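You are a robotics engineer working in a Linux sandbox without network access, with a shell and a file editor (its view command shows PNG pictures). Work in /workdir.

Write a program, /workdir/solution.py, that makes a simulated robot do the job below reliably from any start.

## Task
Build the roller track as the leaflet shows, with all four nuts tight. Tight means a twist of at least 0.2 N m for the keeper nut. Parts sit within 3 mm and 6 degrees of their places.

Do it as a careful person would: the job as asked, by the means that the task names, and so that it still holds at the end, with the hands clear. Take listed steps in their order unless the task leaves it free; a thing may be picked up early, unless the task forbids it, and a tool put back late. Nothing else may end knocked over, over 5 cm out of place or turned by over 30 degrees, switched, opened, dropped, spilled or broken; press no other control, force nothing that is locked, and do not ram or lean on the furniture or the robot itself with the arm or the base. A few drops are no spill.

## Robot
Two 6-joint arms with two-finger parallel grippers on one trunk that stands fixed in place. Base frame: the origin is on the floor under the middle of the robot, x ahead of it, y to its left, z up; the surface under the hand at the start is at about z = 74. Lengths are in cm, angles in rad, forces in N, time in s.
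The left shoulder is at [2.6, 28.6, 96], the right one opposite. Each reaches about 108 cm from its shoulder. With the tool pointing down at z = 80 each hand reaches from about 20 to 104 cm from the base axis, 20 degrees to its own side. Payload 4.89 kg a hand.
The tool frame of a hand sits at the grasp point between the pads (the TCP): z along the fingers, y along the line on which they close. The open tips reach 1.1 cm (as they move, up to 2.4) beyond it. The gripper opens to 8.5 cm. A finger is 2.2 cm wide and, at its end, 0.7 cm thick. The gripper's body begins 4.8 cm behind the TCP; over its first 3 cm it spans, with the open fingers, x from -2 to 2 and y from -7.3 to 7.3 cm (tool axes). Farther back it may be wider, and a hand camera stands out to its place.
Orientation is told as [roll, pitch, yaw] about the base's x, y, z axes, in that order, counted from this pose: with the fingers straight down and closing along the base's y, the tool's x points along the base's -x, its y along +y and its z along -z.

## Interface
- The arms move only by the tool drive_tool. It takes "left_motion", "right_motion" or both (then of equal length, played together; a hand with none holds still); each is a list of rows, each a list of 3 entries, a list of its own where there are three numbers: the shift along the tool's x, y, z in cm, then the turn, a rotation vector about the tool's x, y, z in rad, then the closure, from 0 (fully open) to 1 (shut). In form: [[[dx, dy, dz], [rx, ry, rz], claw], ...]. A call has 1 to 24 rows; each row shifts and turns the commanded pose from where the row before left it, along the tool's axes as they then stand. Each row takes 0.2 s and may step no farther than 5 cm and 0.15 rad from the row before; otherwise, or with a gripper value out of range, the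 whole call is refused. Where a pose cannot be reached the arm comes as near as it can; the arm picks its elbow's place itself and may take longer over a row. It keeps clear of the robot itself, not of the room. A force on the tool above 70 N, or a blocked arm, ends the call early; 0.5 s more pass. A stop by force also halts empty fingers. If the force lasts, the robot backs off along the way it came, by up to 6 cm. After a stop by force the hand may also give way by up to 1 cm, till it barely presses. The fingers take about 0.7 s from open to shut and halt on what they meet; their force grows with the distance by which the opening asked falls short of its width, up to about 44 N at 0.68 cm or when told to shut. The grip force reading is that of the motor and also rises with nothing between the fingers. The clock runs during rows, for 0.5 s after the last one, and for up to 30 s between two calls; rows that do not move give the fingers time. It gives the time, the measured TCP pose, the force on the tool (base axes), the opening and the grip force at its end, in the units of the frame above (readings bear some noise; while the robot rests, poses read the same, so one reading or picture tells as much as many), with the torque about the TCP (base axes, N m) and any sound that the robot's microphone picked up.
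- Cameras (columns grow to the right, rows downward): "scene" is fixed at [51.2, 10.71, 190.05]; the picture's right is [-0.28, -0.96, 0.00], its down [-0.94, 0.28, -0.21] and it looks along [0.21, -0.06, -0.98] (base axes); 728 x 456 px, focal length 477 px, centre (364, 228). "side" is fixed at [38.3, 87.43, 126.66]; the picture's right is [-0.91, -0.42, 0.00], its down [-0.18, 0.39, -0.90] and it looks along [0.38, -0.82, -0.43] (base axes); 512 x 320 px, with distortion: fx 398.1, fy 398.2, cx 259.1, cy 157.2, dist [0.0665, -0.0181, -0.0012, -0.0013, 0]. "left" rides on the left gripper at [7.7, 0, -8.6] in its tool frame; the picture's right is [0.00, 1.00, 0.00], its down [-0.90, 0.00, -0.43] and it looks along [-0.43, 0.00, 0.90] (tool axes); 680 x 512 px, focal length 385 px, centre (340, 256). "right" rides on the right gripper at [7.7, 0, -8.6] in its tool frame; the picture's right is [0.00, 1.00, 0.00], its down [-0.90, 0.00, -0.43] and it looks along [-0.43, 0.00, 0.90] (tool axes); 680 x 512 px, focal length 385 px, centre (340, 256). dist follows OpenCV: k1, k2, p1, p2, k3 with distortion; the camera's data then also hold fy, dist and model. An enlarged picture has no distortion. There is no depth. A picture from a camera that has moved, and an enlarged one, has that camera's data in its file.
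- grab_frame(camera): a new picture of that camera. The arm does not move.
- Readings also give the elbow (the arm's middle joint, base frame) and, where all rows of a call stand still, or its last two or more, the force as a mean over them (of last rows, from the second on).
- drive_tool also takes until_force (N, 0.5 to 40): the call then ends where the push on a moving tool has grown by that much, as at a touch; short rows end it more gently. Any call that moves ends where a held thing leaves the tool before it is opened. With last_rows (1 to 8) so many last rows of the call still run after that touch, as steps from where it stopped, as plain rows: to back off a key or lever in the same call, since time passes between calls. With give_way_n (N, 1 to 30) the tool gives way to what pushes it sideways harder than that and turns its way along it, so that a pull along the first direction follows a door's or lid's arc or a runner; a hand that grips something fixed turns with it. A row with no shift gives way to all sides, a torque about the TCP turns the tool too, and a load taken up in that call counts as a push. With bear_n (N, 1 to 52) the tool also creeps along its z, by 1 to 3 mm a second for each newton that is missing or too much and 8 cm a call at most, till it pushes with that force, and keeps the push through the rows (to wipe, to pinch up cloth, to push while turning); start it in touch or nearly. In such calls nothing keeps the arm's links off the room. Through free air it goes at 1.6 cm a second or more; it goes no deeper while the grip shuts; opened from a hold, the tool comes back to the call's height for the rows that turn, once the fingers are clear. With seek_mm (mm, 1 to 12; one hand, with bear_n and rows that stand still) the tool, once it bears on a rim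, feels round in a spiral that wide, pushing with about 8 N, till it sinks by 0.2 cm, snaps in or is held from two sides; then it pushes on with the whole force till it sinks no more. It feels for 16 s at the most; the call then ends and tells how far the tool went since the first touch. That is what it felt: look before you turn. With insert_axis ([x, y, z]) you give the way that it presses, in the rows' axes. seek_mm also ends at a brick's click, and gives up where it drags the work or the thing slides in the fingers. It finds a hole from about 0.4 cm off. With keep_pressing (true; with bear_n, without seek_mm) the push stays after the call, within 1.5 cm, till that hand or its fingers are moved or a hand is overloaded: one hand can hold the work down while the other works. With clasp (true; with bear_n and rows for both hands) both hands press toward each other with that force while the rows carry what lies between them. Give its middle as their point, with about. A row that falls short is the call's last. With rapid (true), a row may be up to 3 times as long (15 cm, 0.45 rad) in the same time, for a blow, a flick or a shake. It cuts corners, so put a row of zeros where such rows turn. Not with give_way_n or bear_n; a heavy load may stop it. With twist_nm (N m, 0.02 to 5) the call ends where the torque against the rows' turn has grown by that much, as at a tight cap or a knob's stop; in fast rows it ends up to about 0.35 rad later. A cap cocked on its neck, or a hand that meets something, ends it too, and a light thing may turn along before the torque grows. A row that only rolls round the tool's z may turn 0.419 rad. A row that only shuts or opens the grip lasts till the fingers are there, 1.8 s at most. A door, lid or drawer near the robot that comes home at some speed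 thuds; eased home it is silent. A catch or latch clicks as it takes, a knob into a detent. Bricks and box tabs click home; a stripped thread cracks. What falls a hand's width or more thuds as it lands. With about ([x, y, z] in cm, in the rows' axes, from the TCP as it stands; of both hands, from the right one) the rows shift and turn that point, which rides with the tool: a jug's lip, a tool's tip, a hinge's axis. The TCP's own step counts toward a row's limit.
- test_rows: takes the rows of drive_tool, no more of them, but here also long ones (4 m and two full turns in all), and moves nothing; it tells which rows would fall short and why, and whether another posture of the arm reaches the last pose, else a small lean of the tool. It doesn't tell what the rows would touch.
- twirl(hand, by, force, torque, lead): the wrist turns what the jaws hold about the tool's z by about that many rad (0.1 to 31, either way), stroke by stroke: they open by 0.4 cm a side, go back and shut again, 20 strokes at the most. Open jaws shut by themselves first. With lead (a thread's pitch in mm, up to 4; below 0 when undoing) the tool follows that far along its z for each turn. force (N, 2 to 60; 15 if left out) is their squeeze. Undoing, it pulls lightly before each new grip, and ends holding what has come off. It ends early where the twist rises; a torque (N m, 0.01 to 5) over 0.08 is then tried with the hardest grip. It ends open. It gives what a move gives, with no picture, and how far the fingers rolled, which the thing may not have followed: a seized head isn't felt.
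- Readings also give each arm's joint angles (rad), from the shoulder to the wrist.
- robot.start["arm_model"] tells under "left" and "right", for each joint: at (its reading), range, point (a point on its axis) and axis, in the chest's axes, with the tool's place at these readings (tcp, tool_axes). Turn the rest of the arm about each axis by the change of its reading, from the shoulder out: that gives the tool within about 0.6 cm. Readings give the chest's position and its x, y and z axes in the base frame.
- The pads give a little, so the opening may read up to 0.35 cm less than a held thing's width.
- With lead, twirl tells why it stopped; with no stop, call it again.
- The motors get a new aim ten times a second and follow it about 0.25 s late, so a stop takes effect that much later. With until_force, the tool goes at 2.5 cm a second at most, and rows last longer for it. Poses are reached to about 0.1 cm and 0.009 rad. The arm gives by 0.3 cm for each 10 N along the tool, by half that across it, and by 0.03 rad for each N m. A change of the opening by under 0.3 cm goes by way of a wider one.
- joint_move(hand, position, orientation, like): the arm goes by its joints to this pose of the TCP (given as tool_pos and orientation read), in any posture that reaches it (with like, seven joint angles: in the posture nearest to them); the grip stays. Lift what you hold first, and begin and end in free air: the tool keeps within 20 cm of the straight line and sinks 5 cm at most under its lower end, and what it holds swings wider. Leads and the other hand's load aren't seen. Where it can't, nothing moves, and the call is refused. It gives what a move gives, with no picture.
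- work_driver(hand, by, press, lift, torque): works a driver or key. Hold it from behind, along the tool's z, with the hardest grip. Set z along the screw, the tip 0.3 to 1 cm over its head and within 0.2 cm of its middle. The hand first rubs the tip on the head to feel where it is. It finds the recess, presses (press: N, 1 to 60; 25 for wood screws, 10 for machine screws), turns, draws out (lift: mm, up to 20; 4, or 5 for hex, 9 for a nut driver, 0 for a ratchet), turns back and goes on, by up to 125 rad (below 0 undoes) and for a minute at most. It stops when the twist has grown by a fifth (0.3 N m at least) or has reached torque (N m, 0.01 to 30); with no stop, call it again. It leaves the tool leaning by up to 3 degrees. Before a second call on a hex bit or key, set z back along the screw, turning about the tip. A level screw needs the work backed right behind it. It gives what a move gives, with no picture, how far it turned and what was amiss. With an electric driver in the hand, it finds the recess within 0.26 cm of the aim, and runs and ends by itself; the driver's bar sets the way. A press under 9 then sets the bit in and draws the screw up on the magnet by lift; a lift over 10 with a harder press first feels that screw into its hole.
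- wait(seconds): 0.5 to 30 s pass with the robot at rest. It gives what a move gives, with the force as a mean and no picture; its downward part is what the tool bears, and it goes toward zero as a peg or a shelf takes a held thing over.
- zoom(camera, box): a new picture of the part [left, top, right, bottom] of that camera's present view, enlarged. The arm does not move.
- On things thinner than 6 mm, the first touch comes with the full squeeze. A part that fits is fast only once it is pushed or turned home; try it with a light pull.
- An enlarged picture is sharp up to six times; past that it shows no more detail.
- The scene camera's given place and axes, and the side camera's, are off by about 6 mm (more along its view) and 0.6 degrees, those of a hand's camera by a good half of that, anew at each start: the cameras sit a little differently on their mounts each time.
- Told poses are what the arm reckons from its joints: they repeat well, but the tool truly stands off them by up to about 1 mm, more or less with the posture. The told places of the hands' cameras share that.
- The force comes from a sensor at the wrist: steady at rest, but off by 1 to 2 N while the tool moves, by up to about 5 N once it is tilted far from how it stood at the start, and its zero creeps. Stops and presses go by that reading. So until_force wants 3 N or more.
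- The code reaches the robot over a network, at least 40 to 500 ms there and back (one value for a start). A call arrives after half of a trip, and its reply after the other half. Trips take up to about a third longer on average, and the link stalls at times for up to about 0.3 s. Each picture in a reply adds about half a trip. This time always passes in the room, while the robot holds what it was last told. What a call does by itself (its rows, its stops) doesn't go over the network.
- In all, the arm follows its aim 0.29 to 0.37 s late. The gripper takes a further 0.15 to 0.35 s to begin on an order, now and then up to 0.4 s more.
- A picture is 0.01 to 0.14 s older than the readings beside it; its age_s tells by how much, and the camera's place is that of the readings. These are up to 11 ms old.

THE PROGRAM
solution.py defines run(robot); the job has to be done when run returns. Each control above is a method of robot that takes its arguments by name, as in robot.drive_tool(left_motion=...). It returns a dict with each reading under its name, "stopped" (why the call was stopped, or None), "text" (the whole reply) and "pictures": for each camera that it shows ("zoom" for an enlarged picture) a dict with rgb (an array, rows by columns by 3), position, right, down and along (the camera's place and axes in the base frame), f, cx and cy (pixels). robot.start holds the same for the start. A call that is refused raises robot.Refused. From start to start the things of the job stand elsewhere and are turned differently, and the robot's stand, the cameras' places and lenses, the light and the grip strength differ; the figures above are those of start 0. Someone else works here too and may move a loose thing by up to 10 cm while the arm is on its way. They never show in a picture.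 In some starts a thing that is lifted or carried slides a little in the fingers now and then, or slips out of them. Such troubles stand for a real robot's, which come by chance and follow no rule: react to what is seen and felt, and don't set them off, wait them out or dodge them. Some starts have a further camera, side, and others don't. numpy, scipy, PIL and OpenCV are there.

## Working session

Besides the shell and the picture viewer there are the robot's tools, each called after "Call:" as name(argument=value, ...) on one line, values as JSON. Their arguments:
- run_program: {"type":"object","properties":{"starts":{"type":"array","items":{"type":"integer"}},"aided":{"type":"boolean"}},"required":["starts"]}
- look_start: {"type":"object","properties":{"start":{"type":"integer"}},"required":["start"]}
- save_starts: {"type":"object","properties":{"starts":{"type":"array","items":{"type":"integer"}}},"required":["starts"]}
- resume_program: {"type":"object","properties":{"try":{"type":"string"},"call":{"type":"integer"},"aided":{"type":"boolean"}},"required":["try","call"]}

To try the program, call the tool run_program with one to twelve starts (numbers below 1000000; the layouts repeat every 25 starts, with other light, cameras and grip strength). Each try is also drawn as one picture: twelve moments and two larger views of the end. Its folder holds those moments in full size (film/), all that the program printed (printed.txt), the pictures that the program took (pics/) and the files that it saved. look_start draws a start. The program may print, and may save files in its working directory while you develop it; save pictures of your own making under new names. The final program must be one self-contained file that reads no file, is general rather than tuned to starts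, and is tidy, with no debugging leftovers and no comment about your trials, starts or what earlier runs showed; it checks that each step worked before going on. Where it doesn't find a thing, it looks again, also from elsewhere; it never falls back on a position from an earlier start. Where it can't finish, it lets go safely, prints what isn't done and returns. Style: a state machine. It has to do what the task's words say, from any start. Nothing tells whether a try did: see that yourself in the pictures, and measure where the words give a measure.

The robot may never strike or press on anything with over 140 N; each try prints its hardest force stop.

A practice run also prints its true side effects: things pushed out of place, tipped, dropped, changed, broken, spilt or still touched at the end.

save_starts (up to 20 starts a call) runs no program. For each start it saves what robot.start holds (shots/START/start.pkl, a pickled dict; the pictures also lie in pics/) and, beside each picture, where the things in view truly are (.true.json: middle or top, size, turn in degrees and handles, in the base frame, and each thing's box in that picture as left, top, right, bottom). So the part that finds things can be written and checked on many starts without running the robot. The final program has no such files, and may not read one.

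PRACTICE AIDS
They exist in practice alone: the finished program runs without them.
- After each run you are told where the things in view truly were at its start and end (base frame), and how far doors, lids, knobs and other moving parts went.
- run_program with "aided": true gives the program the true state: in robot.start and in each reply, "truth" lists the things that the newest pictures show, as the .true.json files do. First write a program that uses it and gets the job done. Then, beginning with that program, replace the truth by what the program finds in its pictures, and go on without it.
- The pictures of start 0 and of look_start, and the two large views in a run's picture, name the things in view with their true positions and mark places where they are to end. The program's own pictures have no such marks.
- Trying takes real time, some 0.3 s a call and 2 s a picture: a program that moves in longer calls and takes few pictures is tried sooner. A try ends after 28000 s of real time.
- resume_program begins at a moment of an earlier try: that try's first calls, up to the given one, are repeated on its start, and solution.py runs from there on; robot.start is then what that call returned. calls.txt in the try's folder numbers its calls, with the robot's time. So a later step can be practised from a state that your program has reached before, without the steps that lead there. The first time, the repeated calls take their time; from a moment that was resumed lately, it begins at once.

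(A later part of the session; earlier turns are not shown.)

```bash
cd /workdir; cat src/i_job.py
```

```text
# ----------------------------------------------------------------------------------------------
# The job, as a state machine.
# ----------------------------------------------------------------------------------------------

PITCH = 1.25  # mm
TIGHT, TIGHT_ENOUGH = 0.35, 0.26  # N m: the torque for the nuts, and the least that will do if the fingers slip
PLATE_FOUND = 0.42  # the share of the plate's edges that has to show
NUT_START = 0.74  # how far above its seat a nut meets the thread
MOST_MOVES, MOST_SEARCHES, MOST_TRIES = 80, 4, 3


def backward(tool):
    """The way out of a grip: as nearly up as the pads allow."""
    return unit(Z - tool[2, 1] * tool[:3, 1])


def torque_reached(report):
    """The torque that the report of a twirl tells of."""
    slipped_at = re.search(r"at about ([\d.]+) N m", report)
    return TIGHT if "torque asked for" in report else float(slipped_at[1]) if slipped_at else 0.0


def told_sight(picture):
    """A picture with the camera's pose as the robot tells it."""
    return Sight(picture, pose(picture["position"], np.transpose([picture[k] for k in ("right", "down", "along")])))


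class Job:
    """Each state is a method that returns the next state. Between moves, the hands are at cruising height."""

    def __init__(self, robot):
        self.robot, self.readings = robot, dict(robot.start)
        self.arms = [Arm(robot, self.readings, side) for side in ("right", "left")]
        self.world = World()
        self.overviews = [robot.start["pictures"]["scene"]]  # pictures to look for the plate in
        self.overview = None  # the one that shows it best
        self.move = None
        self.hold = None  # the tool's pose in the frame of the part that is being moved
        self.target = None  # the pose that this part is to get
        self.goal = None  # the tool's pose that gives it that
        self.stray = None  # a part that is to be looked for, where it's likeliest to be
        self.inspected = 0  # how many kinds of parts have been checked as a whole
        self.moves = self.searches = self.tries = 0

    def run(self):
        state = self.locate
        while state:
            try:
                state = state()
            except self.robot.Refused as refusal:
                self.note(f"a call was refused: {refusal}")
                state = None if state == self.finish else self.finish

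    # Helpers

    def note(self, text):
        print(f"{self.readings['clock']:6.0f} s  {text}")

    def set_plate(self, plate, sights=()):
        """Takes note of a better pose of the plate, and of what goes by it."""
        world = self.world
        self.overview.camera = plate @ inv(world.plate) @ self.overview.camera
        world.plate = plate
        world.leaflet = find_leaflet([self.overview, *sights], plate)
        choose_homes(world, self.arms)

    def park(self, arm):
        if norm(arm.tool[:3, 3] - arm.home[:3, 3]) > 3:
            arm.drive(route(self.world, arm, arm.home) or [arm.aim])

    def travel(self, arm, goal, load=None):
        """Takes a hand to cruising height above a pose, with the other arm out of the way."""
        poses = route(self.world, arm, goal, load)
        if poses is None:
            return False
        for other in self.arms:
            if other is not arm:
                self.park(other)
        return arm.drive(poses)

    def busy_first(self):
        return sorted(self.arms, key=lambda arm: self.move is None or arm is not self.move.arm)

    def view(self, arms, target, distance, direction):
        """A list with a picture of a point in the plate's frame, or an empty one if no hand gets there."""
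        world = self.world
        for arm, T in viewpoints(world, arms, apply(world.plate, target), distance, world.plate[:3, :3] @ direction)[:6]:
            arm.aim_fingers(FULL_OPENING)
            if self.travel(arm, T):
                return [arm.look()]
        return []

    def scan(self, side, offset=0):
        """Pictures of one half of the table."""
        places = ((-12, 24), (-12, 47), (11, 47), (11, 24), (15, 0), (-15, 0))[:6 if side < 0 else 4]
        return [sight for x, y in places
                for sight in self.view(self.arms[::-side], (x + offset, side * y - offset, 0), 31, (0.1 * offset, 0, -1))]

    def is_holding(self):
        """Whether the part is in the fingers; after a stop they first get time to close on nothing."""
        arm = self.move.arm
        if self.readings["stopped"] and arm.claw == 1:
            arm.set_fingers(0)
        return arm.claw == 1 and -0.6 < arm.opening - self.move.width < 0.25

    def height_left(self):
        return self.move.arm.tool[2, 3] - self.goal[2, 3]

    def watch(self):
        """Looks how the part sits in the fingers, and sets the goal by that; tells whether it could be made out."""
        world, move = self.world, self.move
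        part, sight = move.part, move.arm.look()
        merit, T = fit_held(part.kind, self.hold, sight, world.bodies())
        if merit > FAINT:
            self.hold = inv(T) @ sight.tool
        part.pose, target = sight.tool @ inv(self.hold), self.target
        if move.seat is not None:
            plate = realign(world, sight, [other.body for other in (part, *world.parts)])
            target = part.kind.nearest(plate @ part.kind.seats[move.seat], target)
        self.goal = target @ self.hold
        return merit > FAINT

    def can_seat(self):
        """Whether the hold, as it now is, will do to bring the part into its seat."""
        arm, kind = self.move.arm, self.move.part.kind
        poses = shifted(np.array([self.goal] * 2), np.outer((0.25, kind.entry), Z))
        room = self.world.relief().grade_arm(arm, poses, hand_points(self.move.width))
        off_axis = norm(inv(self.hold)[:2, 3])
        is_askew = kind is NUT and (tilt_of(self.goal) > NUT_TILT + 0.03 or off_axis > 0.25)
        return room.min() > 0 and arm.reaches(poses, -0.1).all() and not is_askew

    def withdraw(self):
        """Opens the fingers a little and takes them up to cruising height."""
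        arm = self.move.arm
        if arm.claw == 1:
            arm.set_fingers(max(self.move.width, arm.opening) + 2 * RELEASE_SWEEP)
        if self.world.height(arm.aim[:3, 3]) < 2 * CRUISE:
            arm.go(arm.within_reach(shifted(arm.aim, 2.5 * backward(arm.aim))[None])[0], 1.0)
        self.travel(arm, arm.aim)

    def setback(self, text, is_lost=False):
        """Ends a move that went wrong, and has the place looked at again."""
        part = self.move.part
        self.note(f"{part.kind.name}: {text}")
        if not is_lost:
            self.move.arm.troubles.append(self.move.pick)
        self.stray, self.inspected = part, max(self.inspected - is_lost, 0)
        if is_lost and part in self.world.parts:
            self.world.parts.remove(part)
        self.withdraw()
        return self.search

    def slipped(self):
        self.move.part.pose = self.move.arm.tool @ inv(self.hold)
        return self.setback("it slipped out of the fingers", is_lost=True)

    # States: finding things

    def locate(self):
        """Finds the plate and the leaflet roughly."""
        world, sights = self.world, [told_sight(picture) for picture in self.overviews]
        plate, shown, self.overview = max([(*match_plate(sight, guess_plate(sight)[1], 2.5), sight) for sight in sights],
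                                          key=lambda entry: entry[1])
        if shown < PLATE_FOUND:
            return self.step_aside
        world.plate = plate
        self.set_plate(pose((*plate[:2, 3], TABLE_HEIGHT), plate[:3, :3]))
        return self.close_in

    def close_in(self):
        """Takes a first look at the plate from a safe way off, as the overview may be wrong by several cm."""
        for sight in self.view(self.arms, (0, 0, 2), 34, (0.5, 0, -1)):
            plate, shown = match_plate(sight, self.world.plate, 9.0)
            if shown > PLATE_FOUND:
                self.set_plate(pose((*plate[:2, 3], TABLE_HEIGHT), plate[:3, :3]))
                return self.survey
        return self.step_aside

    def step_aside(self):
        """Draws the hands back from over the table, and takes new pictures with every camera."""
        self.world.plate = None
        self.searches += 1
        if self.searches > MOST_SEARCHES:
            return self.finish
        for arm in self.arms:
            out = (arm.tool[:3, 3] - arm.base) * (1, 1, 0)
            arm.go(pose(arm.base + unit(out) * max(norm(out) - 10, 36) + 16 * Z, arm.aim[:3, :3]), 4.0)
        self.overviews = [self.robot.grab_frame(camera=name)["pictures"][name] for name in self.robot.start["pictures"]]
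        return self.locate

    def survey(self):
        """Looks over the whole table from close by, calibrates the hands' cameras and finds the parts."""
        world, sights, close = self.world, [], []
        for arm in self.arms:
            sights += self.scan(arm.outward)
            for angle in (-1.3, 0.3, 1.9):
                close += self.view([arm], (0, 4 * arm.outward, 2), 26, rot(-arm.outward * angle * Z) @ (0.4, 0, -1))
        sights += close
        for arm in self.arms:
            own = [sight for sight in sights if sight.arm is arm] or [arm.look()]
            arm.tint = np.median([table_tint(sight) for sight in own], 0)
            arm.mount = pose(np.median([find_fingers(sight)[:3, 3] for sight in own[:4]], 0), MOUNT[:3, :3])
            for sight in own:
                sight.camera = sight.tool @ arm.mount
        if not close:
            return self.step_aside
        rough = best([match_plate(sight, world.plate, 3.0)[::-1] for sight in close])[1]
        plate = calibrate(sights, rough, [(LEAFLET, world.leaflet)])
        if support(PLATE, plate, close) < PLATE_FOUND:
            return self.step_aside
        self.set_plate(plate, sights)
        review(world, sights, TABLE_TOP, LIKELY)
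        self.note(f"found {len(world.parts)} parts")
        return self.choose

    def search(self):
        """Looks closely for a stray part, and if that leaves doubt, over the whole table from new angles."""
        world, stray, self.stray = self.world, self.stray, None
        sights = []
        if stray:
            target = apply(inv(world.plate), stray.place) * (1, 1, 0) + 3 * Z
            for direction in ((0, 0.35, -1), (0.5, 0, -1), (0, -0.35, -1)):
                sights += self.view(self.busy_first(), target, 29, direction)
            review(world, sights, around(world, stray.place, 25), SURE)
        if not stray or world.missing(stray.kind):
            offset = 3 * (-1) ** self.searches * ((self.searches + 1) // 2)
            for side in SIDES:
                sights += self.view(self.arms[::-side], (0, 4 * side, 2), 24, (0.05 * offset, 0, -1))
                sights += self.scan(side, offset)
            review(world, sights, TABLE_TOP, LIKELY - world.lenience)
        return self.choose

    def choose(self):
        """Picks the next move, in the leaflet's order."""
        world = self.world
        complete = len(list(itertools.takewhile(lambda kind: not world.free_seats(kind), KINDS)))
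        self.inspected = min(self.inspected, complete)
        self.moves += 1
        if self.inspected == len(KINDS) or self.moves > MOST_MOVES:
            return self.finish
        if self.inspected < complete:
            return self.inspect
        kind = KINDS[complete]
        move = plan(world, self.arms, kind) if world.loose(kind) else None
        if move is None:
            self.searches += 1
            world.lenience = min(0.06 * (self.searches - 1), 0.15)
            self.stray = world.leads.get(kind) if world.missing(kind) else None
            world.parts = [part for part in world.parts if part not in world.loose(kind)]
            for arm in self.arms:
                arm.troubles.clear()
            return self.search if self.searches <= MOST_SEARCHES else self.finish
        self.move, self.tries = move, 0
        self.hold = inv(move.part.pose) @ move.pick
        self.target = move.goal @ inv(self.hold)
        return self.approach

    # States: moving a part

    def approach(self):
        """Brings the hand above the part and looks whether it's still there."""
        world, move = self.world, self.move
        arm, part, before = move.arm, move.part, move.part.pose
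        arm.aim_fingers(move.width + 2 * (PICK_SWEEP + (0, 0, 0.2, 0.6)[move.room]))
        if not self.travel(arm, shifted(move.pick, (8 if part.kind is BAR else 3) * backward(move.pick))):
            return self.setback("no way to it")
        sights = showing([arm.look()], part.kind, before, world.bodies([part]), 0.3)
        if sights and not recognise(world, part, sights):
            part.pose = before
            arm.troubles.append(move.pick)
            return self.setback("not where it was", is_lost=True)
        distance, angle = part.kind.apart(before, part.pose)
        part.pose = part.kind.nearest(part.pose, before)
        if distance > 1.5:
            return self.setback("it has been moved")
        if distance > 0.3 or angle > 0.1:
            return self.choose
        return self.drag if move.width == DRAGGED else self.grip

    def drag(self):
        """Presses the shut fingers on the part and draws it along, then has it looked at again."""
        move = self.move
        arm, part, press = move.arm, move.part, move.part.pose @ self.hold
        arm.set_fingers(0)
        above = shifted(press, 2 * Z)
        arm.drive([*line(arm.aim, above), *line(above, shifted(press, -0.6 * Z), 0.5)], until_force=TOUCH)
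        if arm.tool[2, 3] - press[2, 3] > 0.7:
            return self.setback("something is in the fingers' way")
        arm.shift((move.goal - move.pick)[:3, 3], 0.6, bear_n=10, insert_axis=(-arm.aim[2, :3]).tolist())
        arm.shift(Z)
        arm.troubles.append(move.pick)
        part.pose = self.target
        part.shifts += 1
        self.withdraw()
        self.note(f"{part.kind.name} dragged clear")
        self.stray = part
        return self.search

    def grip(self):
        """Lowers the fingers round the part and shuts them."""
        arm, part = self.move.arm, self.move.part
        pick = part.pose @ self.hold
        above = arm.within_reach(shifted(pick, 3 * backward(pick))[None])[0]
        arm.drive([*line(arm.aim, above), *line(above, pick, 1.0)], until_force=TOUCH)
        if not self.readings["stopped"]:
            arm.home_in(pick, 0.07)
        if norm(arm.tool[:3, 3] - pick[:3, 3]) > 0.3:
            return self.setback("something is in the fingers' way")
        self.hold = inv(part.pose) @ arm.tool
        arm.set_fingers(0)
        if not self.is_holding():
            return self.setback("the fingers missed it")
        self.hold[:3, 3] -= (self.hold[:3, 3] @ self.hold[:3, 1]) * self.hold[:3, 1]
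        self.world.parts.remove(part)
        return self.carry if part.stud is None else self.tighten

    def carry(self):
        move = self.move
        load = apply(inv(self.hold), move.part.kind.skin[:150])
        arrived = self.travel(move.arm, self.target @ self.hold, load)
        if not self.is_holding():
            return self.slipped()
        if not arrived:
            return self.put_aside
        return self.set_down if move.seat is None else self.line_up

    def put_aside(self):
        """Gives up the part's target for a spot on the table, from where it can be taken afresh."""
        move = self.move
        part = move.part
        self.note(f"{part.kind.name}: to be taken afresh")
        part.pose = move.arm.tool @ inv(self.hold)
        self.tries += 1
        goal = Planner(self.world, self.arms, part.kind).parking(move, self.hold)
        if goal is None or self.tries > MOST_TRIES + 2:
            self.lower()
            return self.setback("put down where the hand was", is_lost=True)
        self.move, self.target = move._replace(seat=None), goal @ inv(self.hold)
        return self.carry

    def lower(self):
        """Lowers what the hand holds till something takes its weight."""
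        arm = self.move.arm
        arm.shift(-self.world.height(arm.aim[:3, 3]) * Z, 1.0, until_force=TOUCH)

    def set_down(self):
        """Puts the part on the table."""
        arm = self.move.arm
        self.watch()
        above, below = shifted(self.goal, 3 * Z), shifted(self.goal, -1.5 * Z)
        arm.drive([*line(arm.aim, above), *line(above, below, 0.5)], until_force=TOUCH)
        return self.let_go

    def let_go(self):
        """Leaves the part on the table, and looks how it lies."""
        arm, part = self.move.arm, self.move.part
        if not self.is_holding():
            return self.slipped()
        part.pose = arm.tool @ inv(self.hold)
        self.withdraw()
        self.world.parts.append(part)
        part.shifts += 1
        if not recognise(self.world, part, [arm.look()]):
            return self.setback("not where it was put", is_lost=True)
        self.note(f"{part.kind.name} set down on the table")
        return self.choose

    def line_up(self):
        """Brings the part just above its seat, by sight."""
        arm, kind = self.move.arm, self.move.part.kind
        for _ in range(5):
            if not self.is_holding():
                return self.slipped()
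            if not self.watch():
                break
            if not self.can_seat():
                return self.put_aside
            above = shifted(self.goal, (kind.entry + HOVER) * Z)
            if norm(above[:3, 3] - arm.tool[:3, 3]) < 0.35 and angle_between(above, arm.tool) < 0.03:
                arm.home_in(above, 0.045, apply(inv(self.hold), kind.half * Y))
                return self.insert
            arm.go(above, 1.0, until_force=TOUCH)
        arm.troubles.append(self.move.goal)
        return self.put_aside

    def insert(self):
        """Slides the part home, or a nut onto its stud; where it lands on a rim, it feels for the hole."""
        arm, kind = self.move.arm, self.move.part.kind
        for _ in range(3):
            before = self.height_left()
            arm.shift(-(before + 0.25) * Z, 0.3 if kind is NUT else 0.5, until_force=TOUCH)
            if self.height_left() < 0.2 + NUT_START * (kind is NUT) or self.height_left() > before - 0.15:
                break
        if kind is not NUT and self.height_left() > 0.2 and self.is_holding():
            arm.drive([arm.aim] * 2, bear_n=10, seek_mm=4, insert_axis=(-arm.aim[2, :3]).tolist())
        if not self.is_holding():
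            return self.slipped()
        if kind is NUT and abs(self.height_left() - NUT_START) < 0.25:
            return self.tighten
        if kind is not NUT and self.height_left() < 0.35:
            return self.confirm
        arm.shift((kind.entry + HOVER - self.height_left()) * Z, 1.0)
        self.tries += 1
        if self.tries < MOST_TRIES:
            return self.line_up
        arm.troubles.append(self.move.goal)
        return self.put_aside

    def tighten(self):
        """Runs a nut down its stud till the torque is reached."""
        arm, part = self.move.arm, self.move.part
        for _ in range(6):
            arm.take_in(self.robot.twirl(hand=arm.side, by=25, torque=TIGHT, lead=PITCH), True)
            if self.readings["stopped"]:
                break
        arm.aim_fingers(arm.opening)
        if torque_reached(self.readings["stopped"] or "") < TIGHT_ENOUGH:
            part.pose = self.target
            return self.setback("it didn't get tight", is_lost=True)
        return self.confirm

    def confirm(self):
        """Lets go, and looks whether the part sits in its place."""
        world, move = self.world, self.move
        part = move.part
        self.withdraw()
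        sight = move.arm.look()
        part.pose = world.seat_pose(part.kind, move.seat)
        realign(world, sight, [other.body for other in (part, *world.parts)])
        if not is_seated(world, part.kind, move.seat, [sight]):
            return self.setback("not in its place", is_lost=True)
        part.seat, part.stud = move.seat, None
        world.parts.append(part)
        self.note(f"{part.kind.name} in place")
        self.searches, world.lenience = 0, 0.0
        return self.choose

    # States: checking and ending

    def inspect(self):
        """Checks the parts that have been built in and could have been knocked out again."""
        world = self.world
        parts = [part for part in world.parts if part.seat is not None and not world.is_locked(part)]
        sights = [sight for side in SIDES if parts
                  for sight in self.view(self.busy_first(), (0, 9 * side, 4), 25, (0.2, 0, -1))]
        for sight in sights:
            realign(world, sight, [part.body for part in world.parts])
        for part in parts:
            views = showing(sights, part.kind, part.pose, world.bodies([part]), 0.6)
            if views and not is_seated(world, part.kind, part.seat, views, [part]):
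                self.note(f"{part.kind.name}: no longer in its place")
                world.parts.remove(part)
                self.stray = part
                return self.search
        self.inspected += 1
        return self.choose

    def finish(self):
        """Lets go of anything still held, clears the hands away and tells what is left undone."""
        if self.world.plate is None:
            print("Not done: the base plate wasn't found, so nothing was built.")
            return None
        for kind in KINDS:
            if self.world.free_seats(kind):
                print(f"Not done: {len(self.world.free_seats(kind))} of the {kind.name}s not in place.")
        if self.move and self.is_holding():
            self.lower()
            self.withdraw()
        for arm in self.arms:
            self.park(arm)
        return None


def run(robot):
    Job(robot).run()
```

```bash
cd /workdir; grep -n " s  " runs/022_start195/printed.txt | head -60; ls runs/022_start195/ runs/022_start195/film; cat src/h_plan.py
```

```text
runs/022_start195/:
calls.txt
film
film.png
pics
printed.txt
solution.py
states.pkl
trace.txt

runs/022_start195/film:
00_0s.png
01_117s.png
02_190s.png
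03_374s.png
04_581s.png
05_1002s.png
06_1238s.png
07_1694s.png
08_2089s.png
09_2853s.png
10_3331s.png
11_3761s.png


# ----------------------------------------------------------------------------------------------
# Choosing what to take, how to hold it and where to put it.
# ----------------------------------------------------------------------------------------------

PICK_SWEEP, RELEASE_SWEEP = 0.35, 0.3  # how far each finger stands off the part, at the least
HOVER = 0.35  # how far above its entry a part is lined up
NUT_TILT = 0.14  # how far the hand may tilt while it turns a nut
DRAGGED = 0.0  # the width of the grip that stands for dragging a part under the shut fingers
Move = collections.namedtuple("Move", "cost arm part width pick room goal seat")
Grasps = collections.namedtuple("Grasps", "poses widths costs")
Holds = collections.namedtuple("Holds", "cost tool room")


def tilt_of(T):
    return np.arccos(np.clip(-T[..., 2, 2], -1, 1))


def is_in_close_view(points):
    """Which points in the tool's frame the hand's camera sees from about straight on."""
    local = apply(inv(MOUNT), points)
    return abs(local[:, 1] / local[:, 2] + 0.35) < 0.18


@functools.lru_cache(None)
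def grasps(kind):
    """Ways to hold a kind of part, up to its likenesses, as tool poses in its frame."""
    pad = np.array([(x, 0, z) for x in np.arange(-1.05, 1.1, 0.1) for z in np.arange(-3.55, -0.1, 0.1)])
    length = np.eye(3)[kind.half.argmax()]
    steepest = 45 if kind.is_long else 90 if kind in (GUIDE, STOP) else 180
    angles = np.r_[-steepest:steepest + 1:7.5, (-5, -2.5, 2.5, 5) if kind is NUT else ()]
    found = []
    ways = [(pinch, rot(angle * pinch) @ -(X if pinch is Z else Z))
            for pinch in kind.pinches for angle in np.radians([0] if kind.axis == pinch.argmax() else angles)]
    for pinch, ahead in ways:
        R = np.array([np.cross(pinch, ahead), pinch, ahead]).T
        width, face = 2 * kind.half @ pinch, (kind.shape.high @ pinch - 0.02) * Y
        for depth, offset in itertools.product(kind.depths, kind.offsets):
            is_for_turning_over = kind is NUT and offset != 0
            if is_for_turning_over and not 0.5 < ahead @ Z < 0.9:
                continue
            tip = depth * R[:, 2] + offset * length
            contact = (pad + face) @ R.T + tip
            contact = contact[kind.shape.distance(contact) < 0.02]
            G = pose(tip - finger_tip(width) * R[:, 2], R)
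            x, _, z = apply(inv(G), kind.skin).T
            if len(contact) > (24 if is_for_turning_over else 35) and not (z < -4.2 - 3 * ramp(abs(x), 2.5, 5)).any():
                lever = norm(contact.mean(0) * (1 - pinch))
                is_blind = kind is BAR and not is_in_close_view(apply(inv(G), BAR_HOLES)).any()
                found.append((G, width, math.log(500 / len(contact)) + 0.25 * lever + 0.02 * lever ** 2 + 2.5 * is_blind))
    return Grasps(*[np.array(column) for column in zip(*found)])


def holds(relief, arm, kind, T, sweep, rise=1.5, among=slice(None), ways=None):
    """For each grasp, the best way for an arm to hold a part at T with it, and to lift it by so much."""
    poses, widths, _ = ways or grasps(kind)
    tools = kind.likenesses(T)[:, None] @ poses
    tilt, lean = tilt_of(tools), abs(tools[..., 2, 1])
    possible = np.zeros(tilt.shape, bool)
    possible[:, among] = True
    possible &= (tilt < 1.1) & (lean < 0.75)
    possible[possible] = arm.reaches(shifted(tools[possible], rise * Z), 0.2)
    spare, roll, _ = arm.posture(tools[possible])
    strain = np.where(possible, 2 * tilt + 2 * tilt ** 2 + 2 * lean, np.inf)
    strain[possible] += 0.05 * abs(roll) + ramp(abs(roll), 2.4, 3) + 0.4 * ramp(spare, 2.5, 0.5)
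    strain[possible] += arm.distrust(tools[possible])
    every = np.arange(len(poses))
    found = Holds(np.full(len(poses), np.inf), tools[0].copy(), np.zeros(len(poses), int))
    for choice, width in itertools.product(strain.argsort(0), set(widths)):
        k = every[(strain[choice, every] < found.cost) & (widths == width)]
        if len(k):
            room = relief.grade_arm(arm, tools[choice[k], k], hand_points(width, sweep))
            room *= relief.has_room(arm, arm.within_reach(shifted(tools[choice[k], k], (CRUISE + 1) * Z)))
            cost = strain[choice[k], k] + np.array([np.inf, 1.2, 0.3, 0])[room]
            better = cost < found.cost[k]
            k = k[better]
            found.cost[k], found.tool[k], found.room[k] = cost[better], tools[choice[k], k], room[better]
    return found


def cheapest(moves):
    return min((move for move in moves if move and np.isfinite(move.cost)), key=lambda move: move.cost, default=None)


def is_by_plate(points):
    return is_over_plate(points, 4).any()


def gets_shut_in(world, arms, part):
    """Whether a part would be hard to pick up once the seats that may come before its own are filled."""
    if not is_by_plate(apply(inv(world.plate) @ part.pose, part.kind.skin)):
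        return False
    built = [Part(kind, world.plate @ seat) for kind in KINDS[:KINDS.index(part.kind) + 1] for seat in kind.seats]
    relief = Relief(world.plate, world.fixtures() + [other.body for other in built if not world.are_near(part, other, 0.4)])
    return all(holds(relief, arm, part.kind, part.pose, PICK_SWEEP).room.max() < 2 for arm in arms)


def top_of(part, offset):
    """The middle of a part's top, or of a bar's top so far along it."""
    section = part.kind.shape.corners * (1, part.kind is not BAR, 1)
    return apply(part.pose, offset * Y) + (section @ part.pose[2, :3]).max() * Z


def trail(part, offset, direction, path):
    """Poses of a part that is dragged by a spot; where that is off its middle, the far end trails behind."""
    T, spot = part.pose, top_of(part, offset)
    lead = np.sign(offset) * T[:3, 1] if offset else direction
    angle = math.atan2(np.cross(lead, direction)[2], lead @ direction)
    turns = angle - 2 * np.arctan(math.tan(angle / 2) * np.exp(-path / (abs(offset) + BAR.half[1])))
    return np.array([pose(spot + gone * direction, rot(a * Z)) @ shifted(T, -spot) for gone, a in zip(path, turns)])


def remembered(method):
    """Makes a planner's method work out each answer only once."""
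    def recall(self, *arguments):
        if (method, arguments) not in self.memory:
            self.memory[method, arguments] = method(self, *arguments)
        return self.memory[method, arguments]
    return recall


class Planner:
    """Plans the next move of a part of one kind, in the world as it stands, without some of its parts."""

    def __init__(self, world, arms, kind, without=()):
        self.world, self.arms, self.kind, self.without = world, arms, kind, list(without)
        self.grasps = grasps(kind)
        self.memory = {}

    @remembered
    def relief(self, part):
        return self.world.relief([part, *self.without])

    @remembered
    def picks(self, arm, part):
        """Holds of a part where it lies, unless another lies on it."""
        relief = self.relief(part)
        found = holds(relief, arm, self.kind, part.pose, PICK_SWEEP)
        is_buried = relief.lay(self.kind, part.pose)[2, 3] > part.place[2] + 1.2 and any(
            other.place[2] > part.place[2] and self.world.are_near(part, other, 0.5)
            for other in self.world.loose() if other not in [part, *self.without])
        return found._replace(cost=found.cost + (np.inf if is_buried else 0))

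    @remembered
    def puts(self, arm, seat):
        """Holds of a part in a seat, unless something lies over it."""
        world, kind = self.world, self.kind
        goal = world.seat_pose(kind, seat)
        found = holds(self.relief(None), arm, kind, goal, RELEASE_SWEEP, kind.entry + HOVER)
        loose = Relief(world.plate, [part.body for part in world.loose() if part not in self.without])
        extra = np.inf if loose.headroom(apply(goal, kind.skin), 1).min() < 0 else 0
        if kind is NUT:
            extra += np.where(tilt_of(found.tool) < NUT_TILT, 8 * tilt_of(found.tool), np.inf)
        return found._replace(cost=found.cost + extra)

    def move(self, arm, part, puts, seat, extra=0.0):
        """The best move that takes a part and ends in one of the given holds."""
        picks = self.picks(arm, part)
        cost = picks.cost + self.grasps.costs + puts.cost + extra
        k = cost.argmin()
        cost = cost[k] + 0.005 * norm(picks.tool[k, :3, 3] - puts.tool[k, :3, 3]) + 0.2 * self.arms.index(arm)
        return Move(cost, arm, part, self.grasps.widths[k], picks.tool[k], picks.room[k], puts.tool[k], seat)

    def direct(self, parts, seats):
        """A move straight to a seat; the hardest seat comes first, while there is a choice of parts."""
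        moves = [cheapest(self.move(arm, part, self.puts(arm, seat), seat) for arm in self.arms for part in parts)
                 for seat in seats]
        return max(filter(None, moves), key=lambda move: move.cost, default=None)

    def spots(self, part, towards, rest):
        """Some spots on the free table, the handiest first, each as a list of poses that rest there."""
        world, kind, relief = self.world, self.kind, self.relief(part)
        cells = np.array([(x, y, 0) for x in np.arange(-21, 18, 3.0) for y in np.arange(-48, 49, 3.0)])
        places = apply(world.plate, cells)
        reach = np.array([norm((places - arm.base)[:, :2]) for arm in self.arms]).max(0)
        cost = 0.3 * norm(places - part.place) + norm(places - towards) + 3 * np.maximum(reach - 84, 0)
        cost += np.maximum(12 - relief.edge_gap(places), 0)
        yaws = np.arange(0, kind.yaws(rest).max() + 0.01, np.pi / 4)
        ring = np.array([rot(angle * Z)[0] for angle in np.arange(12) * np.pi / 6])
        used = []
        for k in np.argsort(cost):
            if len(used) < 24 and all(norm(cells[k] - cell) > 5 for cell in used):
                poses = []
                for T in [pose(cells[k], rot(yaw * Z)) @ rest for yaw in yaws]:
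                    outline = apply(T, kind.skin[:100]) * (1, 1, 0)
                    rim = apply(world.plate, np.vstack([outline, *(outline + 3 * ring[:, None])]))
                    if relief.edge_gap(rim).min() > 0 and relief.headroom(rim, 2).min() > -0.05 and not is_by_plate(outline):
                        poses.append(world.plate @ T)
                if poses:
                    used.append(cells[k])
                    yield poses

    def relay(self, part, seats, rest):
        """A move to a spot on the table, from where the part can go on to one of the seats, if any are given."""
        onward = [(arm, self.puts(arm, seat).cost + self.grasps.costs) for arm in self.arms for seat in seats]
        takers = {arm: np.isfinite(self.picks(arm, part).cost) for arm in self.arms}
        if not any(map(np.any, takers.values())) or (seats and not any(np.isfinite(c).any() for _, c in onward)):
            return None
        towards = self.world.seat_pose(self.kind, seats[0])[:3, 3] if seats else part.place
        hold_at = functools.partial(holds, self.relief(part), kind=self.kind, sweep=PICK_SWEEP)
        moves = []
        for poses in self.spots(part, towards, rest):
            for T in poses:
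                later = min([(cost + hold_at(arm, T=T, among=np.isfinite(cost)).cost).min() for arm, cost in onward],
                            default=0.0)
                if np.isfinite(later):
                    moves += [self.move(arm, part, hold_at(arm, T=T, among=among), None, later)
                              for arm, among in takers.items()]
            if sum(np.isfinite(move.cost) for move in moves) >= 4:
                break
        return cheapest(moves)

    def drag(self, part):
        """A move that draws a part along under the shut fingers, to where it can be picked up."""
        kind, relief = self.kind, self.relief(part)
        core = kind.skin[:200] * (1 - 0.33 / kind.half)
        is_rolling = kind.axis is not None and not kind.is_upright_round(part.pose)
        moves = []
        for offset, angle in itertools.product((0, -6, 6, -11, 11) if kind is BAR else (0,), np.arange(16) * np.pi / 8):
            direction = self.world.plate[:3, :3] @ rot(angle * Z)[0]
            risk = 3 * norm(np.cross(direction, part.pose[:3, kind.axis])) if is_rolling else 0
            for length in (1.5, 2, 2.5, 3, 4, 5.5, 8, 11, 16, 22):
                path = np.arange(0.5, length + 0.1, 0.5)
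                poses = trail(part, offset, direction, path)
                points = apply(poses, core)
                is_open = relief.headroom(points, 0).min() > 0 and relief.edge_gap(points[-1]).min() > 0
                move = self.stroke(part, offset, path[:, None] * direction) if is_open else None
                if move is None:
                    break
                picks = [holds(relief, arm, kind, relief.lay(kind, poses[-1]), PICK_SWEEP) for arm in self.arms]
                later = min((found.cost + self.grasps.costs).min() for found in picks)
                moves.append(move._replace(cost=move.cost + later + risk + 0.25 * length))
                if max(found.room.max() for found in picks) == 3:
                    break
        return cheapest(moves)

    @remembered
    def presses(self, arm, part, offset):
        """The best tool poses that put the shut fingers' lowest edge on a part's top, and their costs."""
        tilts = [0 * Z] + [tilt * rot(k * np.pi / 4 * Z)[0] for tilt in (0.06, 0.13, 0.25, 0.4, 0.6, 0.8) for k in range(8)]
        turns = self.world.plate[:3, :3] @ [rot(tilt) @ rot(k * np.pi / 8 * Z) @ DOWN for tilt in tilts for k in range(16)]
        edges = np.clip(-5 * turns[:, 2], -1, 1) * (1.1, 0.7, 0) + finger_tip(0) * Z
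        tools = np.array([pose(top_of(part, offset) - R @ edge, R) for R, edge in zip(turns, edges)])
        cost = 3 * tilt_of(tools) + 0.1 * abs(arm.posture(tools)[1]) + arm.distrust(tools)
        cost += sum(self.tightness(arm, part, shifted(tools, rise * Z)) for rise in (0, 1))
        cost[~self.relief(part).has_room(arm, arm.within_reach(shifted(tools, CRUISE * Z)))] = np.inf
        keep = np.argsort(cost)[:min(40, np.isfinite(cost).sum())]
        return tools[keep], cost[keep]

    def tightness(self, arm, part, tools):
        """A cost for how little room the shut hand has at each of an array of poses."""
        room = self.relief(part).grade_arm(arm, tools, hand_points(DRAGGED)) * arm.reaches(tools, 0.2)
        return np.array([np.inf, 0.5, 0.1, 0])[room]

    def stroke(self, part, offset, shifts):
        """The best move that presses on a part and takes the fingers along a path."""
        moves = []
        for arm in self.arms:
            tools, cost = self.presses(arm, part, offset)
            if len(tools):
                cost = cost + np.max([self.tightness(arm, part, shifted(tools, shift)) for shift in shifts[::-2]], 0)
                tool = tools[cost.argmin()]
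                moves.append(Move(cost.min(), arm, part, DRAGGED, tool, 0, shifted(tool, shifts[-1]), None))
        return cheapest(moves)

    def parking(self, move, hold):
        """A tool pose that has a part on or just over the free table, with the hold that the hand has on it."""
        way = Grasps(hold[None], np.array([move.width]), np.zeros(1))
        for gap, rest in itertools.product((0.2, 0.6, 1.2), self.kind.rests):
            for T in itertools.chain.from_iterable(self.spots(move.part, move.part.place, rest)):
                found = holds(self.relief(move.part), move.arm, self.kind, shifted(T, gap * Z), RELEASE_SWEEP, ways=way)
                if np.isfinite(found.cost[0]):
                    return found.tool[0]
        return None


def candidate_moves(world, arms, kind):
    """Moves towards filling a kind's seats, or None for each way that is barred, in the order of preference."""
    parts, seats = world.loose(kind), world.free_seats(kind)
    for part in parts:
        if part.stud is not None:
            yield Planner(world, arms, kind, [part]).direct([part], [part.stud])
    parts = [part for part in parts if part.stud is None]
    planner = Planner(world, arms, kind)
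    for part in world.loose():
        if part.stud is None and gets_shut_in(world, arms, part):
            yield planner.direct([part], seats) if part.kind is kind else None
            yield Planner(world, arms, part.kind).relay(part, [], part.kind.rests[0])
    yield planner.direct(parts, seats)
    for rest, part in itertools.product(kind.rests, parts):
        yield planner.relay(part, seats, rest)
    sites = parts + [Part(kind, world.seat_pose(kind, seat)) for seat in seats]
    for other in sorted(world.loose(), key=lambda other: (other.shifts, other not in parts, -other.place[2])):
        if other.stud is None and other.shifts < 6 and any(world.are_near(site, other, 4) for site in sites):
            planner = Planner(world, arms, other.kind)
            for rest in other.kind.rests + SETTLING_BARS * (other.kind is BAR):
                yield planner.relay(other, [], rest)
            yield planner.drag(other)


def plan(world, arms, kind):
    """The next move: freeing a part, to a seat, by way of the table, turning a part over, or clearing the way."""
    return next(filter(None, candidate_moves(world, arms, kind)), None)
```

```bash
cd /workdir; head -c 1500 runs/022_start195/printed.txt; echo; grep -v "^ *$" runs/022_start195/trace.txt | grep -n -i -E "afresh|in place|set down|slipped|forced|not in|no longer" | head -70
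```

```text
Not done: 1 of the track rollers not in place.
Not done: 2 of the keeper bars not in place.
Not done: 4 of the keeper nuts not in place.
Not done: 2 of the guide rollers not in place.
Not done: 1 of the length stops not in place.
506 keeper bar: the fingers missed it; 626 keeper bar: to be taken afresh; 785 keeper bar: it has been moved; 830 keeper bar: something is in the fingers' way; 960 track roller: no longer in its place; 1048 track roller: to be taken afresh; 1094 track roller: to be taken afresh; 1145 track roller: to be taken afresh; 1198 track  | slips 5
clock 3760.8 calls 1924 placed 8

75:* 126 keeper bar: it slipped out of the fingers
176:* 232 bearing block in place
206:* 260 bearing block in place
240:* 291 bearing block in place
271:* 317 bearing block in place
303:* 347 bearing block in place
336:* 380 bearing block in place
380:* 422 track roller in place
412:* 456 track roller in place
437:* 489 track roller set down on the table
492:* 553 track roller in place
520:* 584 keeper bar: it slipped out of the fingers
561:* 626 keeper bar: to be taken afresh
565:* 630 keeper bar: it slipped out of the fingers
608:* 679 keeper bar: it slipped out of the fingers
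745:* 868 keeper bar: it slipped out of the fingers
805:* 960 track roller: no longer in its place
878:* 1048 track roller: to be taken afresh
893:* 1062 track roller set down on the table
931:* 1094 track roller: to be taken afresh
946:* 1107 track roller set down on the table
985:* 1145 track roller: to be taken afresh
1000:* 1158 track roller set down on the table
1039:* 1198 track roller: to be taken afresh
1054:* 1212 track roller set down on the table
1093:* 1250 track roller: to be taken afresh
1108:* 1264 track roller set down on the table
1146:* 1294 track roller: to be taken afresh
1161:* 1307 track roller set down on the table
1200:* 1343 track roller: to be taken afresh
1215:* 1357 track roller set down on the table
1254:* 1392 track roller: to be taken afresh
1269:* 1406 track roller set down on the table
1308:* 1442 track roller: to be taken afresh
1323:* 1456 track roller set down on the table
1361:* 1485 track roller: to be taken afresh
1376:* 1498 track roller set down on the table
1417:* 1536 track roller: to be taken afresh
1432:* 1550 track roller set down on the table
1471:* 1585 track roller: to be taken afresh
1486:* 1600 track roller set down on the table
1525:* 1637 track roller: to be taken afresh
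1540:* 1651 track roller set down on the table
1580:* 1690 track roller: to be taken afresh
1595:* 1704 track roller set down on the table
1635:* 1741 track roller: to be taken afresh
1650:* 1755 track roller set down on the table
1688:* 1783 track roller: to be taken afresh
1703:* 1798 track roller set down on the table
1742:* 1835 track roller: to be taken afresh
1757:* 1849 track roller set down on the table
1795:* 1880 track roller: to be taken afresh
1810:* 1894 track roller set down on the table
1849:* 1930 track roller: to be taken afresh
1864:* 1945 track roller set down on the table
1905:* 1986 track roller: to be taken afresh
1920:* 2000 track roller set down on the table
1960:* 2038 track roller: to be taken afresh
1975:* 2052 track roller set down on the table
2015:* 2089 track roller: to be taken afresh
2030:* 2103 track roller set down on the table
2072:* 2143 track roller: to be taken afresh
2087:* 2157 track roller set down on the table
2127:* 2194 track roller: to be taken afresh
2142:* 2208 track roller set down on the table
2180:* 2236 track roller: to be taken afresh
2195:* 2250 track roller set down on the table
2233:* 2279 track roller: to be taken afresh
2248:* 2293 track roller set down on the table
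2287:* 2328 track roller: to be taken afresh
```

View /workdir/runs/022_start195/film.png

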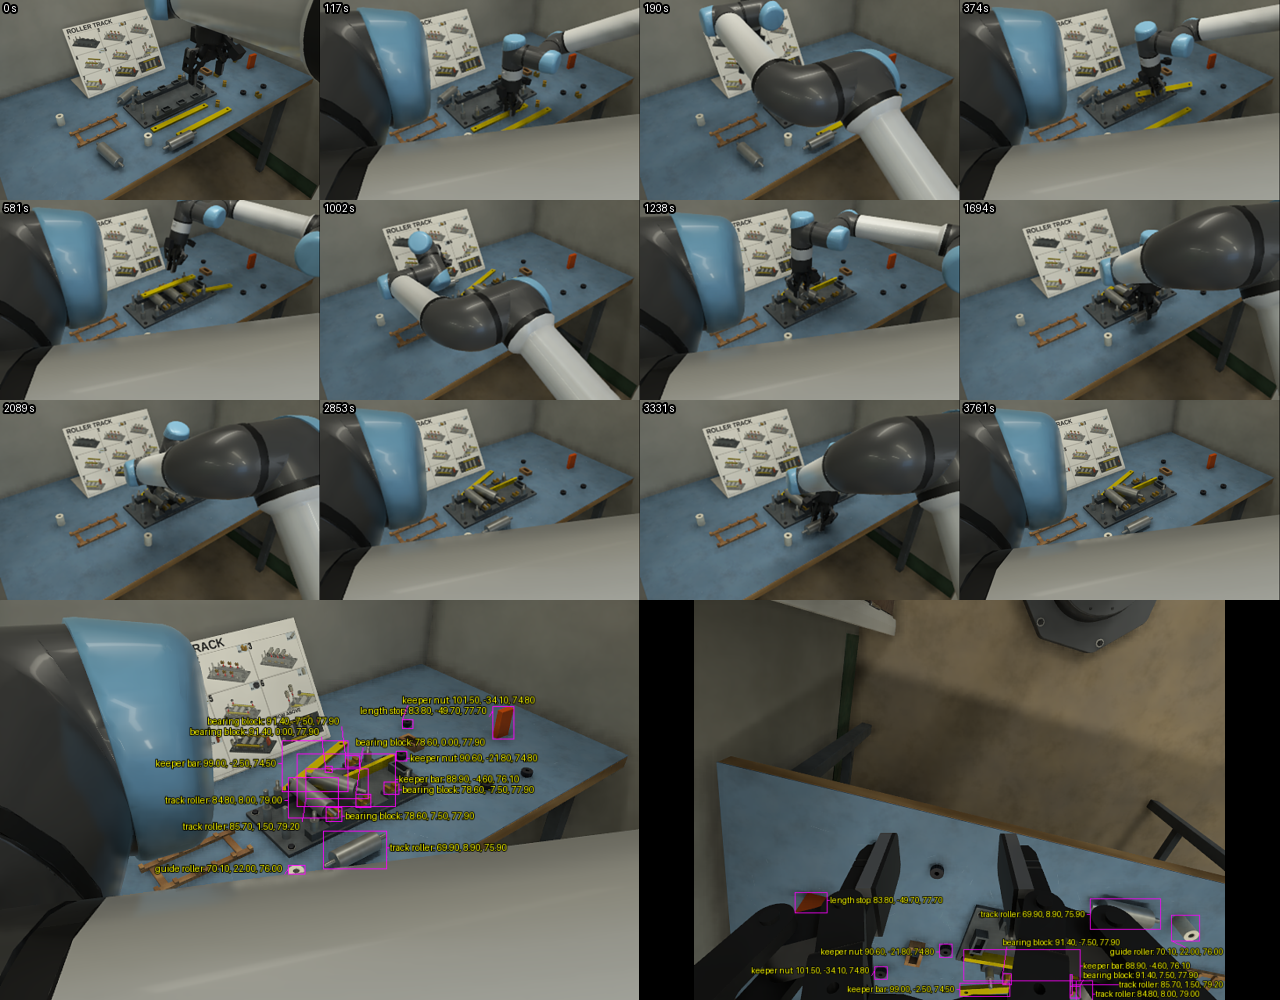

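```bash
cd /workdir; grep -v "^ *$" runs/022_start195/trace.txt | sed -n '895,947p' | cut -c1-220; cat dev/trace.py | head -80
```

```text
[478] approach track roller [70.0, 6.1, 75.8] -> 2 left cost 1.8 w 3.8 room 3 tilt 0/0 hold [-1.0, 0.53, 0.93]
  #479 drive_tool l rows 2 claw 0.33 {} t=1066.8 pos [69.99, 7.02, 85.67] F [-0.8, -0.6, 0.0] M [0.09, -0.08, 0.01] op 5.72  
  #480 grab_frame {'camera': 'left'}
    recognise track roller True [70.09, 6.05, 75.8] moved [0.039, 0.013] merit 0.66
[480] grip
  #481 drive_tool l rows 6 claw 0.33 {'until_force': 5.0} t=1072.9 pos [70.05, 7.05, 76.85] F [-1.1, -0.5, 0.4] M [0.08, -0.08, 0.01] op 5.72  
    home_in [0.045, 0.001, 0.021] -> [0.045, 0.001, 0.021] [-0.0066, -0.0019, -0.0024]
  #482 drive_tool l rows 1 claw 1.0 {} t=1075.1 pos [70.06, 7.05, 76.87] F [-0.7, -1.4, 0.4] M [0.05, -0.08, 0.02] op 3.72  
[482] carry
  #483 drive_tool l rows 17 claw 1.0 {} t=1079.5 pos [83.94, 7.5, 84.01] F [-1.8, -1.6, -0.6] M [0.07, -0.18, -0.04] op 3.72  
[483] line_up
  #484 grab_frame {'camera': 'left'}
    held track roller 0.61 shift [-0.067, 0.021, 0.006] turn [-0.0, -0.023, -0.007]
    truth-fit [-0.09, -0.02, -0.04] truth-expected [-0.15, 0.0, -0.04] tilt 146
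  #485 drive_tool l rows 4 claw 1.0 {'until_force': 5.0} t=1081.4 pos [83.93, 7.57, 83.88] F [-1.0, -0.8, -3.3] M [0.12, -0.06, 0.01] op 3.72 stopped in row 2 (left hand): the force on the tool changed by as much as was 
  #486 drive_tool l rows 1 claw 1.0 {} t=1082.5 pos [83.96, 7.55, 83.9] F [-0.9, -0.9, -3.5] M [0.11, -0.07, 0.0] op 3.72  
  #487 grab_frame {'camera': 'left'}
    held track roller 0.69 shift [-0.039, -0.028, 0.021] turn [-0.0, -0.003, 0.005]
    truth-fit [-0.04, -0.04, -0.09] truth-expected [-0.08, -0.07, -0.07] tilt 146
  #488 drive_tool l rows 3 claw 1.0 {'until_force': 5.0} t=1084.5 pos [83.99, 7.49, 83.75] F [-1.1, -0.7, -2.8] M [0.1, -0.05, 0.0] op 3.72 stopped in row 2 (left hand): the force on the tool changed by as much as was as
  #489 drive_tool l rows 1 claw 1.0 {} t=1085.6 pos [83.92, 7.57, 83.84] F [-0.7, -0.7, -3.8] M [0.11, -0.02, 0.01] op 3.72  
  #490 grab_frame {'camera': 'left'}
    held track roller 0.66 shift [0.016, -0.001, -0.017] turn [0.0, -0.015, 0.0]
    truth-fit [-0.0, -0.06, -0.14] truth-expected [0.01, -0.06, -0.15] tilt 146
  #491 drive_tool l rows 3 claw 1.0 {'until_force': 5.0} t=1087.5 pos [83.97, 7.56, 83.8] F [-1.1, -1.3, -2.9] M [0.12, -0.05, -0.02] op 3.72 stopped in row 2 (left hand): the force on the tool changed by as much as was 
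  #492 drive_tool l rows 1 claw 1.0 {} t=1088.6 pos [83.96, 7.54, 83.8] F [-0.2, -1.0, -2.9] M [0.1, -0.02, 0.0] op 3.72  
  #493 grab_frame {'camera': 'left'}
    held track roller 0.63 shift [0.001, 0.001, -0.016] turn [0.0, -0.004, 0.0]
    truth-fit [0.03, -0.03, -0.17] truth-expected [0.03, -0.02, -0.18] tilt 146
  #494 drive_tool l rows 3 claw 1.0 {'until_force': 5.0} t=1090.5 pos [83.96, 7.54, 83.79] F [-0.6, -1.1, -2.4] M [0.05, -0.14, -0.02] op 3.72 stopped in row 2 (left hand): the force on the tool changed by as much as was
  #495 drive_tool l rows 1 claw 1.0 {} t=1091.6 pos [83.96, 7.51, 83.79] F [-1.2, -0.9, -2.6] M [0.08, -0.1, -0.01] op 3.72  
  #496 grab_frame {'camera': 'left'}
    held track roller 0.66 shift [0.003, 0.002, -0.013] turn [0.0, -0.008, 0.0]
    truth-fit [0.02, -0.01, -0.18] truth-expected [0.02, -0.0, -0.19] tilt 146
  #497 drive_tool l rows 3 claw 1.0 {'until_force': 5.0} t=1093.6 pos [84.04, 7.56, 83.82] F [-0.7, -0.6, -2.9] M [0.02, -0.06, -0.02] op 3.72 stopped in row 2 (left hand): the force on the tool changed by as much as was
[497] put_aside
* 1094 track roller: to be taken afresh
[497] carry
  #498 drive_tool l rows 14 claw 1.0 {} t=1097.4 pos [69.89, 10.0, 79.61] F [-0.9, -0.7, -3.5] M [0.14, -0.08, 0.02] op 3.72  
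[498] set_down
  #499 grab_frame {'camera': 'left'}
    held track roller 0.62 shift [-0.003, 0.002, -0.001] turn [0.0, -0.007, -0.002]
    truth-fit [0.03, 0.11, -0.08] truth-expected [0.03, 0.11, -0.08] tilt 147
  #500 drive_tool l rows 11 claw 1.0 {'until_force': 5.0} t=1100.8 pos [69.91, 10.03, 76.86] F [-1.1, -0.8, -2.9] M [0.16, -0.1, 0.01] op 3.72 stopped in row 10 (left hand): the force on the tool changed by as much as wa
[500] let_go
  #501 drive_tool l rows 1 claw 1.0 {} t=1101.9 pos [69.92, 10.04, 76.89] F [-1.0, -0.8, -3.6] M [0.16, -0.1, -0.01] op 3.72  
  #502 drive_tool l rows 1 claw 0.48 {} t=1103.5 pos [69.84, 10.01, 76.95] F [-0.8, -0.8, -0.3] M [0.13, -0.07, 0.01] op 4.45  
  #503 drive_tool l rows 3 claw 0.48 {} t=1105.0 pos [69.81, 10.01, 79.38] F [-0.8, -0.9, -0.4] M [0.15, -0.06, 0.0] op 4.45  
  #504 drive_tool l rows 6 claw 0.48 {} t=1107.1 pos [69.88, 10.0, 85.98] F [-1.2, -1.0, -0.2] M [0.15, -0.13, 0.0] op 4.45  
  #505 grab_frame {'camera': 'left'}
    recognise track roller True [69.83, 9.1, 75.8] moved [0.124, 0.006] merit 0.63
* 1107 track roller set down on the table
[505] choose


# ---- development wrapper ----
import pickle, time, os, traceback
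_LOG = open('trace.txt', 'w')
def _f(v, n=2): return np.round(np.asarray(v, float), n).tolist()
def log(*a):
    print(*a, file=_LOG); _LOG.flush()
class _Spy:
    def __init__(s, robot): s.r = robot; s.n = 0; s.start = robot.start; s.Refused = robot.Refused
    def __getattr__(s, name):
        fn = getattr(s.r, name)
        def call(**k):
            s.n += 1
            r = fn(**k)
            _replies.append((name, k, {a: (b if a != 'pictures' else {c: {x: y for x, y in p.items() if x != 'rgb'} for c, p in b.items()}) for a, b in r.items() if a not in ('text', 'truth')}))
            if name in ('grab_frame', 'zoom'):
                _truths[s.n] = r.get('truth')
                log(f'  #{s.n} {name} {k}'); return r
            side = k.get('hand') or ('left' if 'left_motion' in k else 'right')
            rows = k.get(side + '_motion', [])
            o = {a: (b if a != 'insert_axis' and a != 'about' else _f(b)) for a, b in k.items() if 'motion' not in a}
            extra = {a: b for a, b in r.items() if not a.startswith(('left', 'right', 'chest')) and a not in ('clock', 'stopped', 'text', 'pictures', 'truth')}
            log(f"  #{s.n} {name} {side[0]} rows {len(rows)} claw {round(rows[-1][2], 2) if rows else ''} {o} t={r.get('clock')} pos {r.get(side + '_tool_pos')} F {r.get(side + '_ft_force')} M {r.get(side + '_torque')} op {r.get(side + '_opening')} {r['stopped'] or ''} {extra or ''}")
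            return r
        return call
_looks = []; _truths = {}; _replies = []
_look = Arm.look
def _look2(self):
    s = _look(self)
    _looks.append((self.robot.n, self.side, s.tool, self.mount, self.tint, self.opening, s.f, s.centre)); s.n = self.robot.n
    return s
Arm.look = _look2
_held = fit_held
def fit_held(kind, hold, sight, others):
    m, T = _held(kind, hold, sight, others)
    E = sight.tool @ inv(hold); R = sight.tool[:3, :3]
    log('    held', kind.name, round(m, 2), 'shift', _f(R.T @ (T[:3, 3] - E[:3, 3]), 3), 'turn', _f(R.T @ rotvec(T @ inv(E)), 3))
    _events.append(('held', sight.n, kind.name, T, E))
    tr = _truths.get(sight.n) or []
    tr = tr.get('things', []) if isinstance(tr, dict) else tr
    tr = [t for t in tr if t['name'] == kind.name and norm(np.array(t['centre']) - T[:3, 3]) < 3]
    if tr: log('    truth-fit', _f(R.T @ (np.array(tr[0]['centre']) - T[:3, 3])), 'truth-expected', _f(R.T @ (np.array(tr[0]['centre']) - E[:3, 3])), 'tilt', tr[0]['tilt'])
    return m, T
_events = []
_rec = recognise
def recognise(world, part, sights):
    b = part.pose; ok = _rec(world, part, sights); o = world.bodies([part])
    log('    recognise', part.kind.name, ok, _f(part.place), 'moved', _f(part.kind.apart(b, part.pose), 3), 'merit', round(credibility(world, part.kind, part.pose, clearest(sights, part.kind, part.pose, o, 3), o), 2))
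    _events.append(('rec', sights[0].n, part.kind.name, part.pose, b))
    return ok
_exs = examine_seat
def examine_seat(world, kind, seat, sights, without=()):
    m, T = _exs(world, kind, seat, sights, without)
    log('    seat', kind.name, seat, round(m, 2), _f(apply(inv(world.seat_pose(kind, seat)), T[:3, 3])))
    return m, T
_home = Arm.home_in
def _home2(self, T, *a):
    e0 = T[:3, 3] - self.tool[:3, 3]; r = _home(self, T, *a)
    log('    home_in', _f(e0, 3), '->', _f(T[:3, 3] - self.tool[:3, 3], 3), _f(rotvec(T @ inv(self.tool)), 4)); return r
Arm.home_in = _home2
_ins = Job.insert
def insert(self):
    r = _ins(self); log(f'    inserted, left {self.height_left():.2f}'); return r
Job.insert = insert
def _note(self, text):
    log(f"* {self.readings['clock']:.0f} {text}")
    if ':' in text: _issues.append(f"{self.readings['clock']:.0f} {text}")
_issues = []
Job.note = _note
def _dump(job):
    w = job.world
    return dict(plate=w.plate, leaflet=w.leaflet, parts=[(p.kind.name, p.pose, p.seat, 0) for p in w.parts], studs=[p.stud for p in w.parts], target=job.target, counts=(job.inspected, job.stray and job.stray.place, job.tries), shifts=[p.shifts for p in w.parts], arms=[(a.side, a.mount, a.tint, a.home, a.keep_off, a.claw) for a in job.arms], hold=job.hold,
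                move=job.move and (job.move.arm.side, job.move.part.kind.name, job.move.part.pose, *job.move[3:]), goal=getattr(job, 'goal', None))
def _restore(job, d):
    K = {k.name: k for k in KINDS}; w = job.world
    w.plate, w.leaflet = d['plate'], d['leaflet']
    for name, T, seat, failures in d['parts']:
        p = Part(K[name], T); p.seat = seat; p.failures = failures; w.parts.append(p)
    for a, v in zip(job.arms, d['arms']): _, a.mount, a.tint, a.home, a.keep_off, a.claw = v
```

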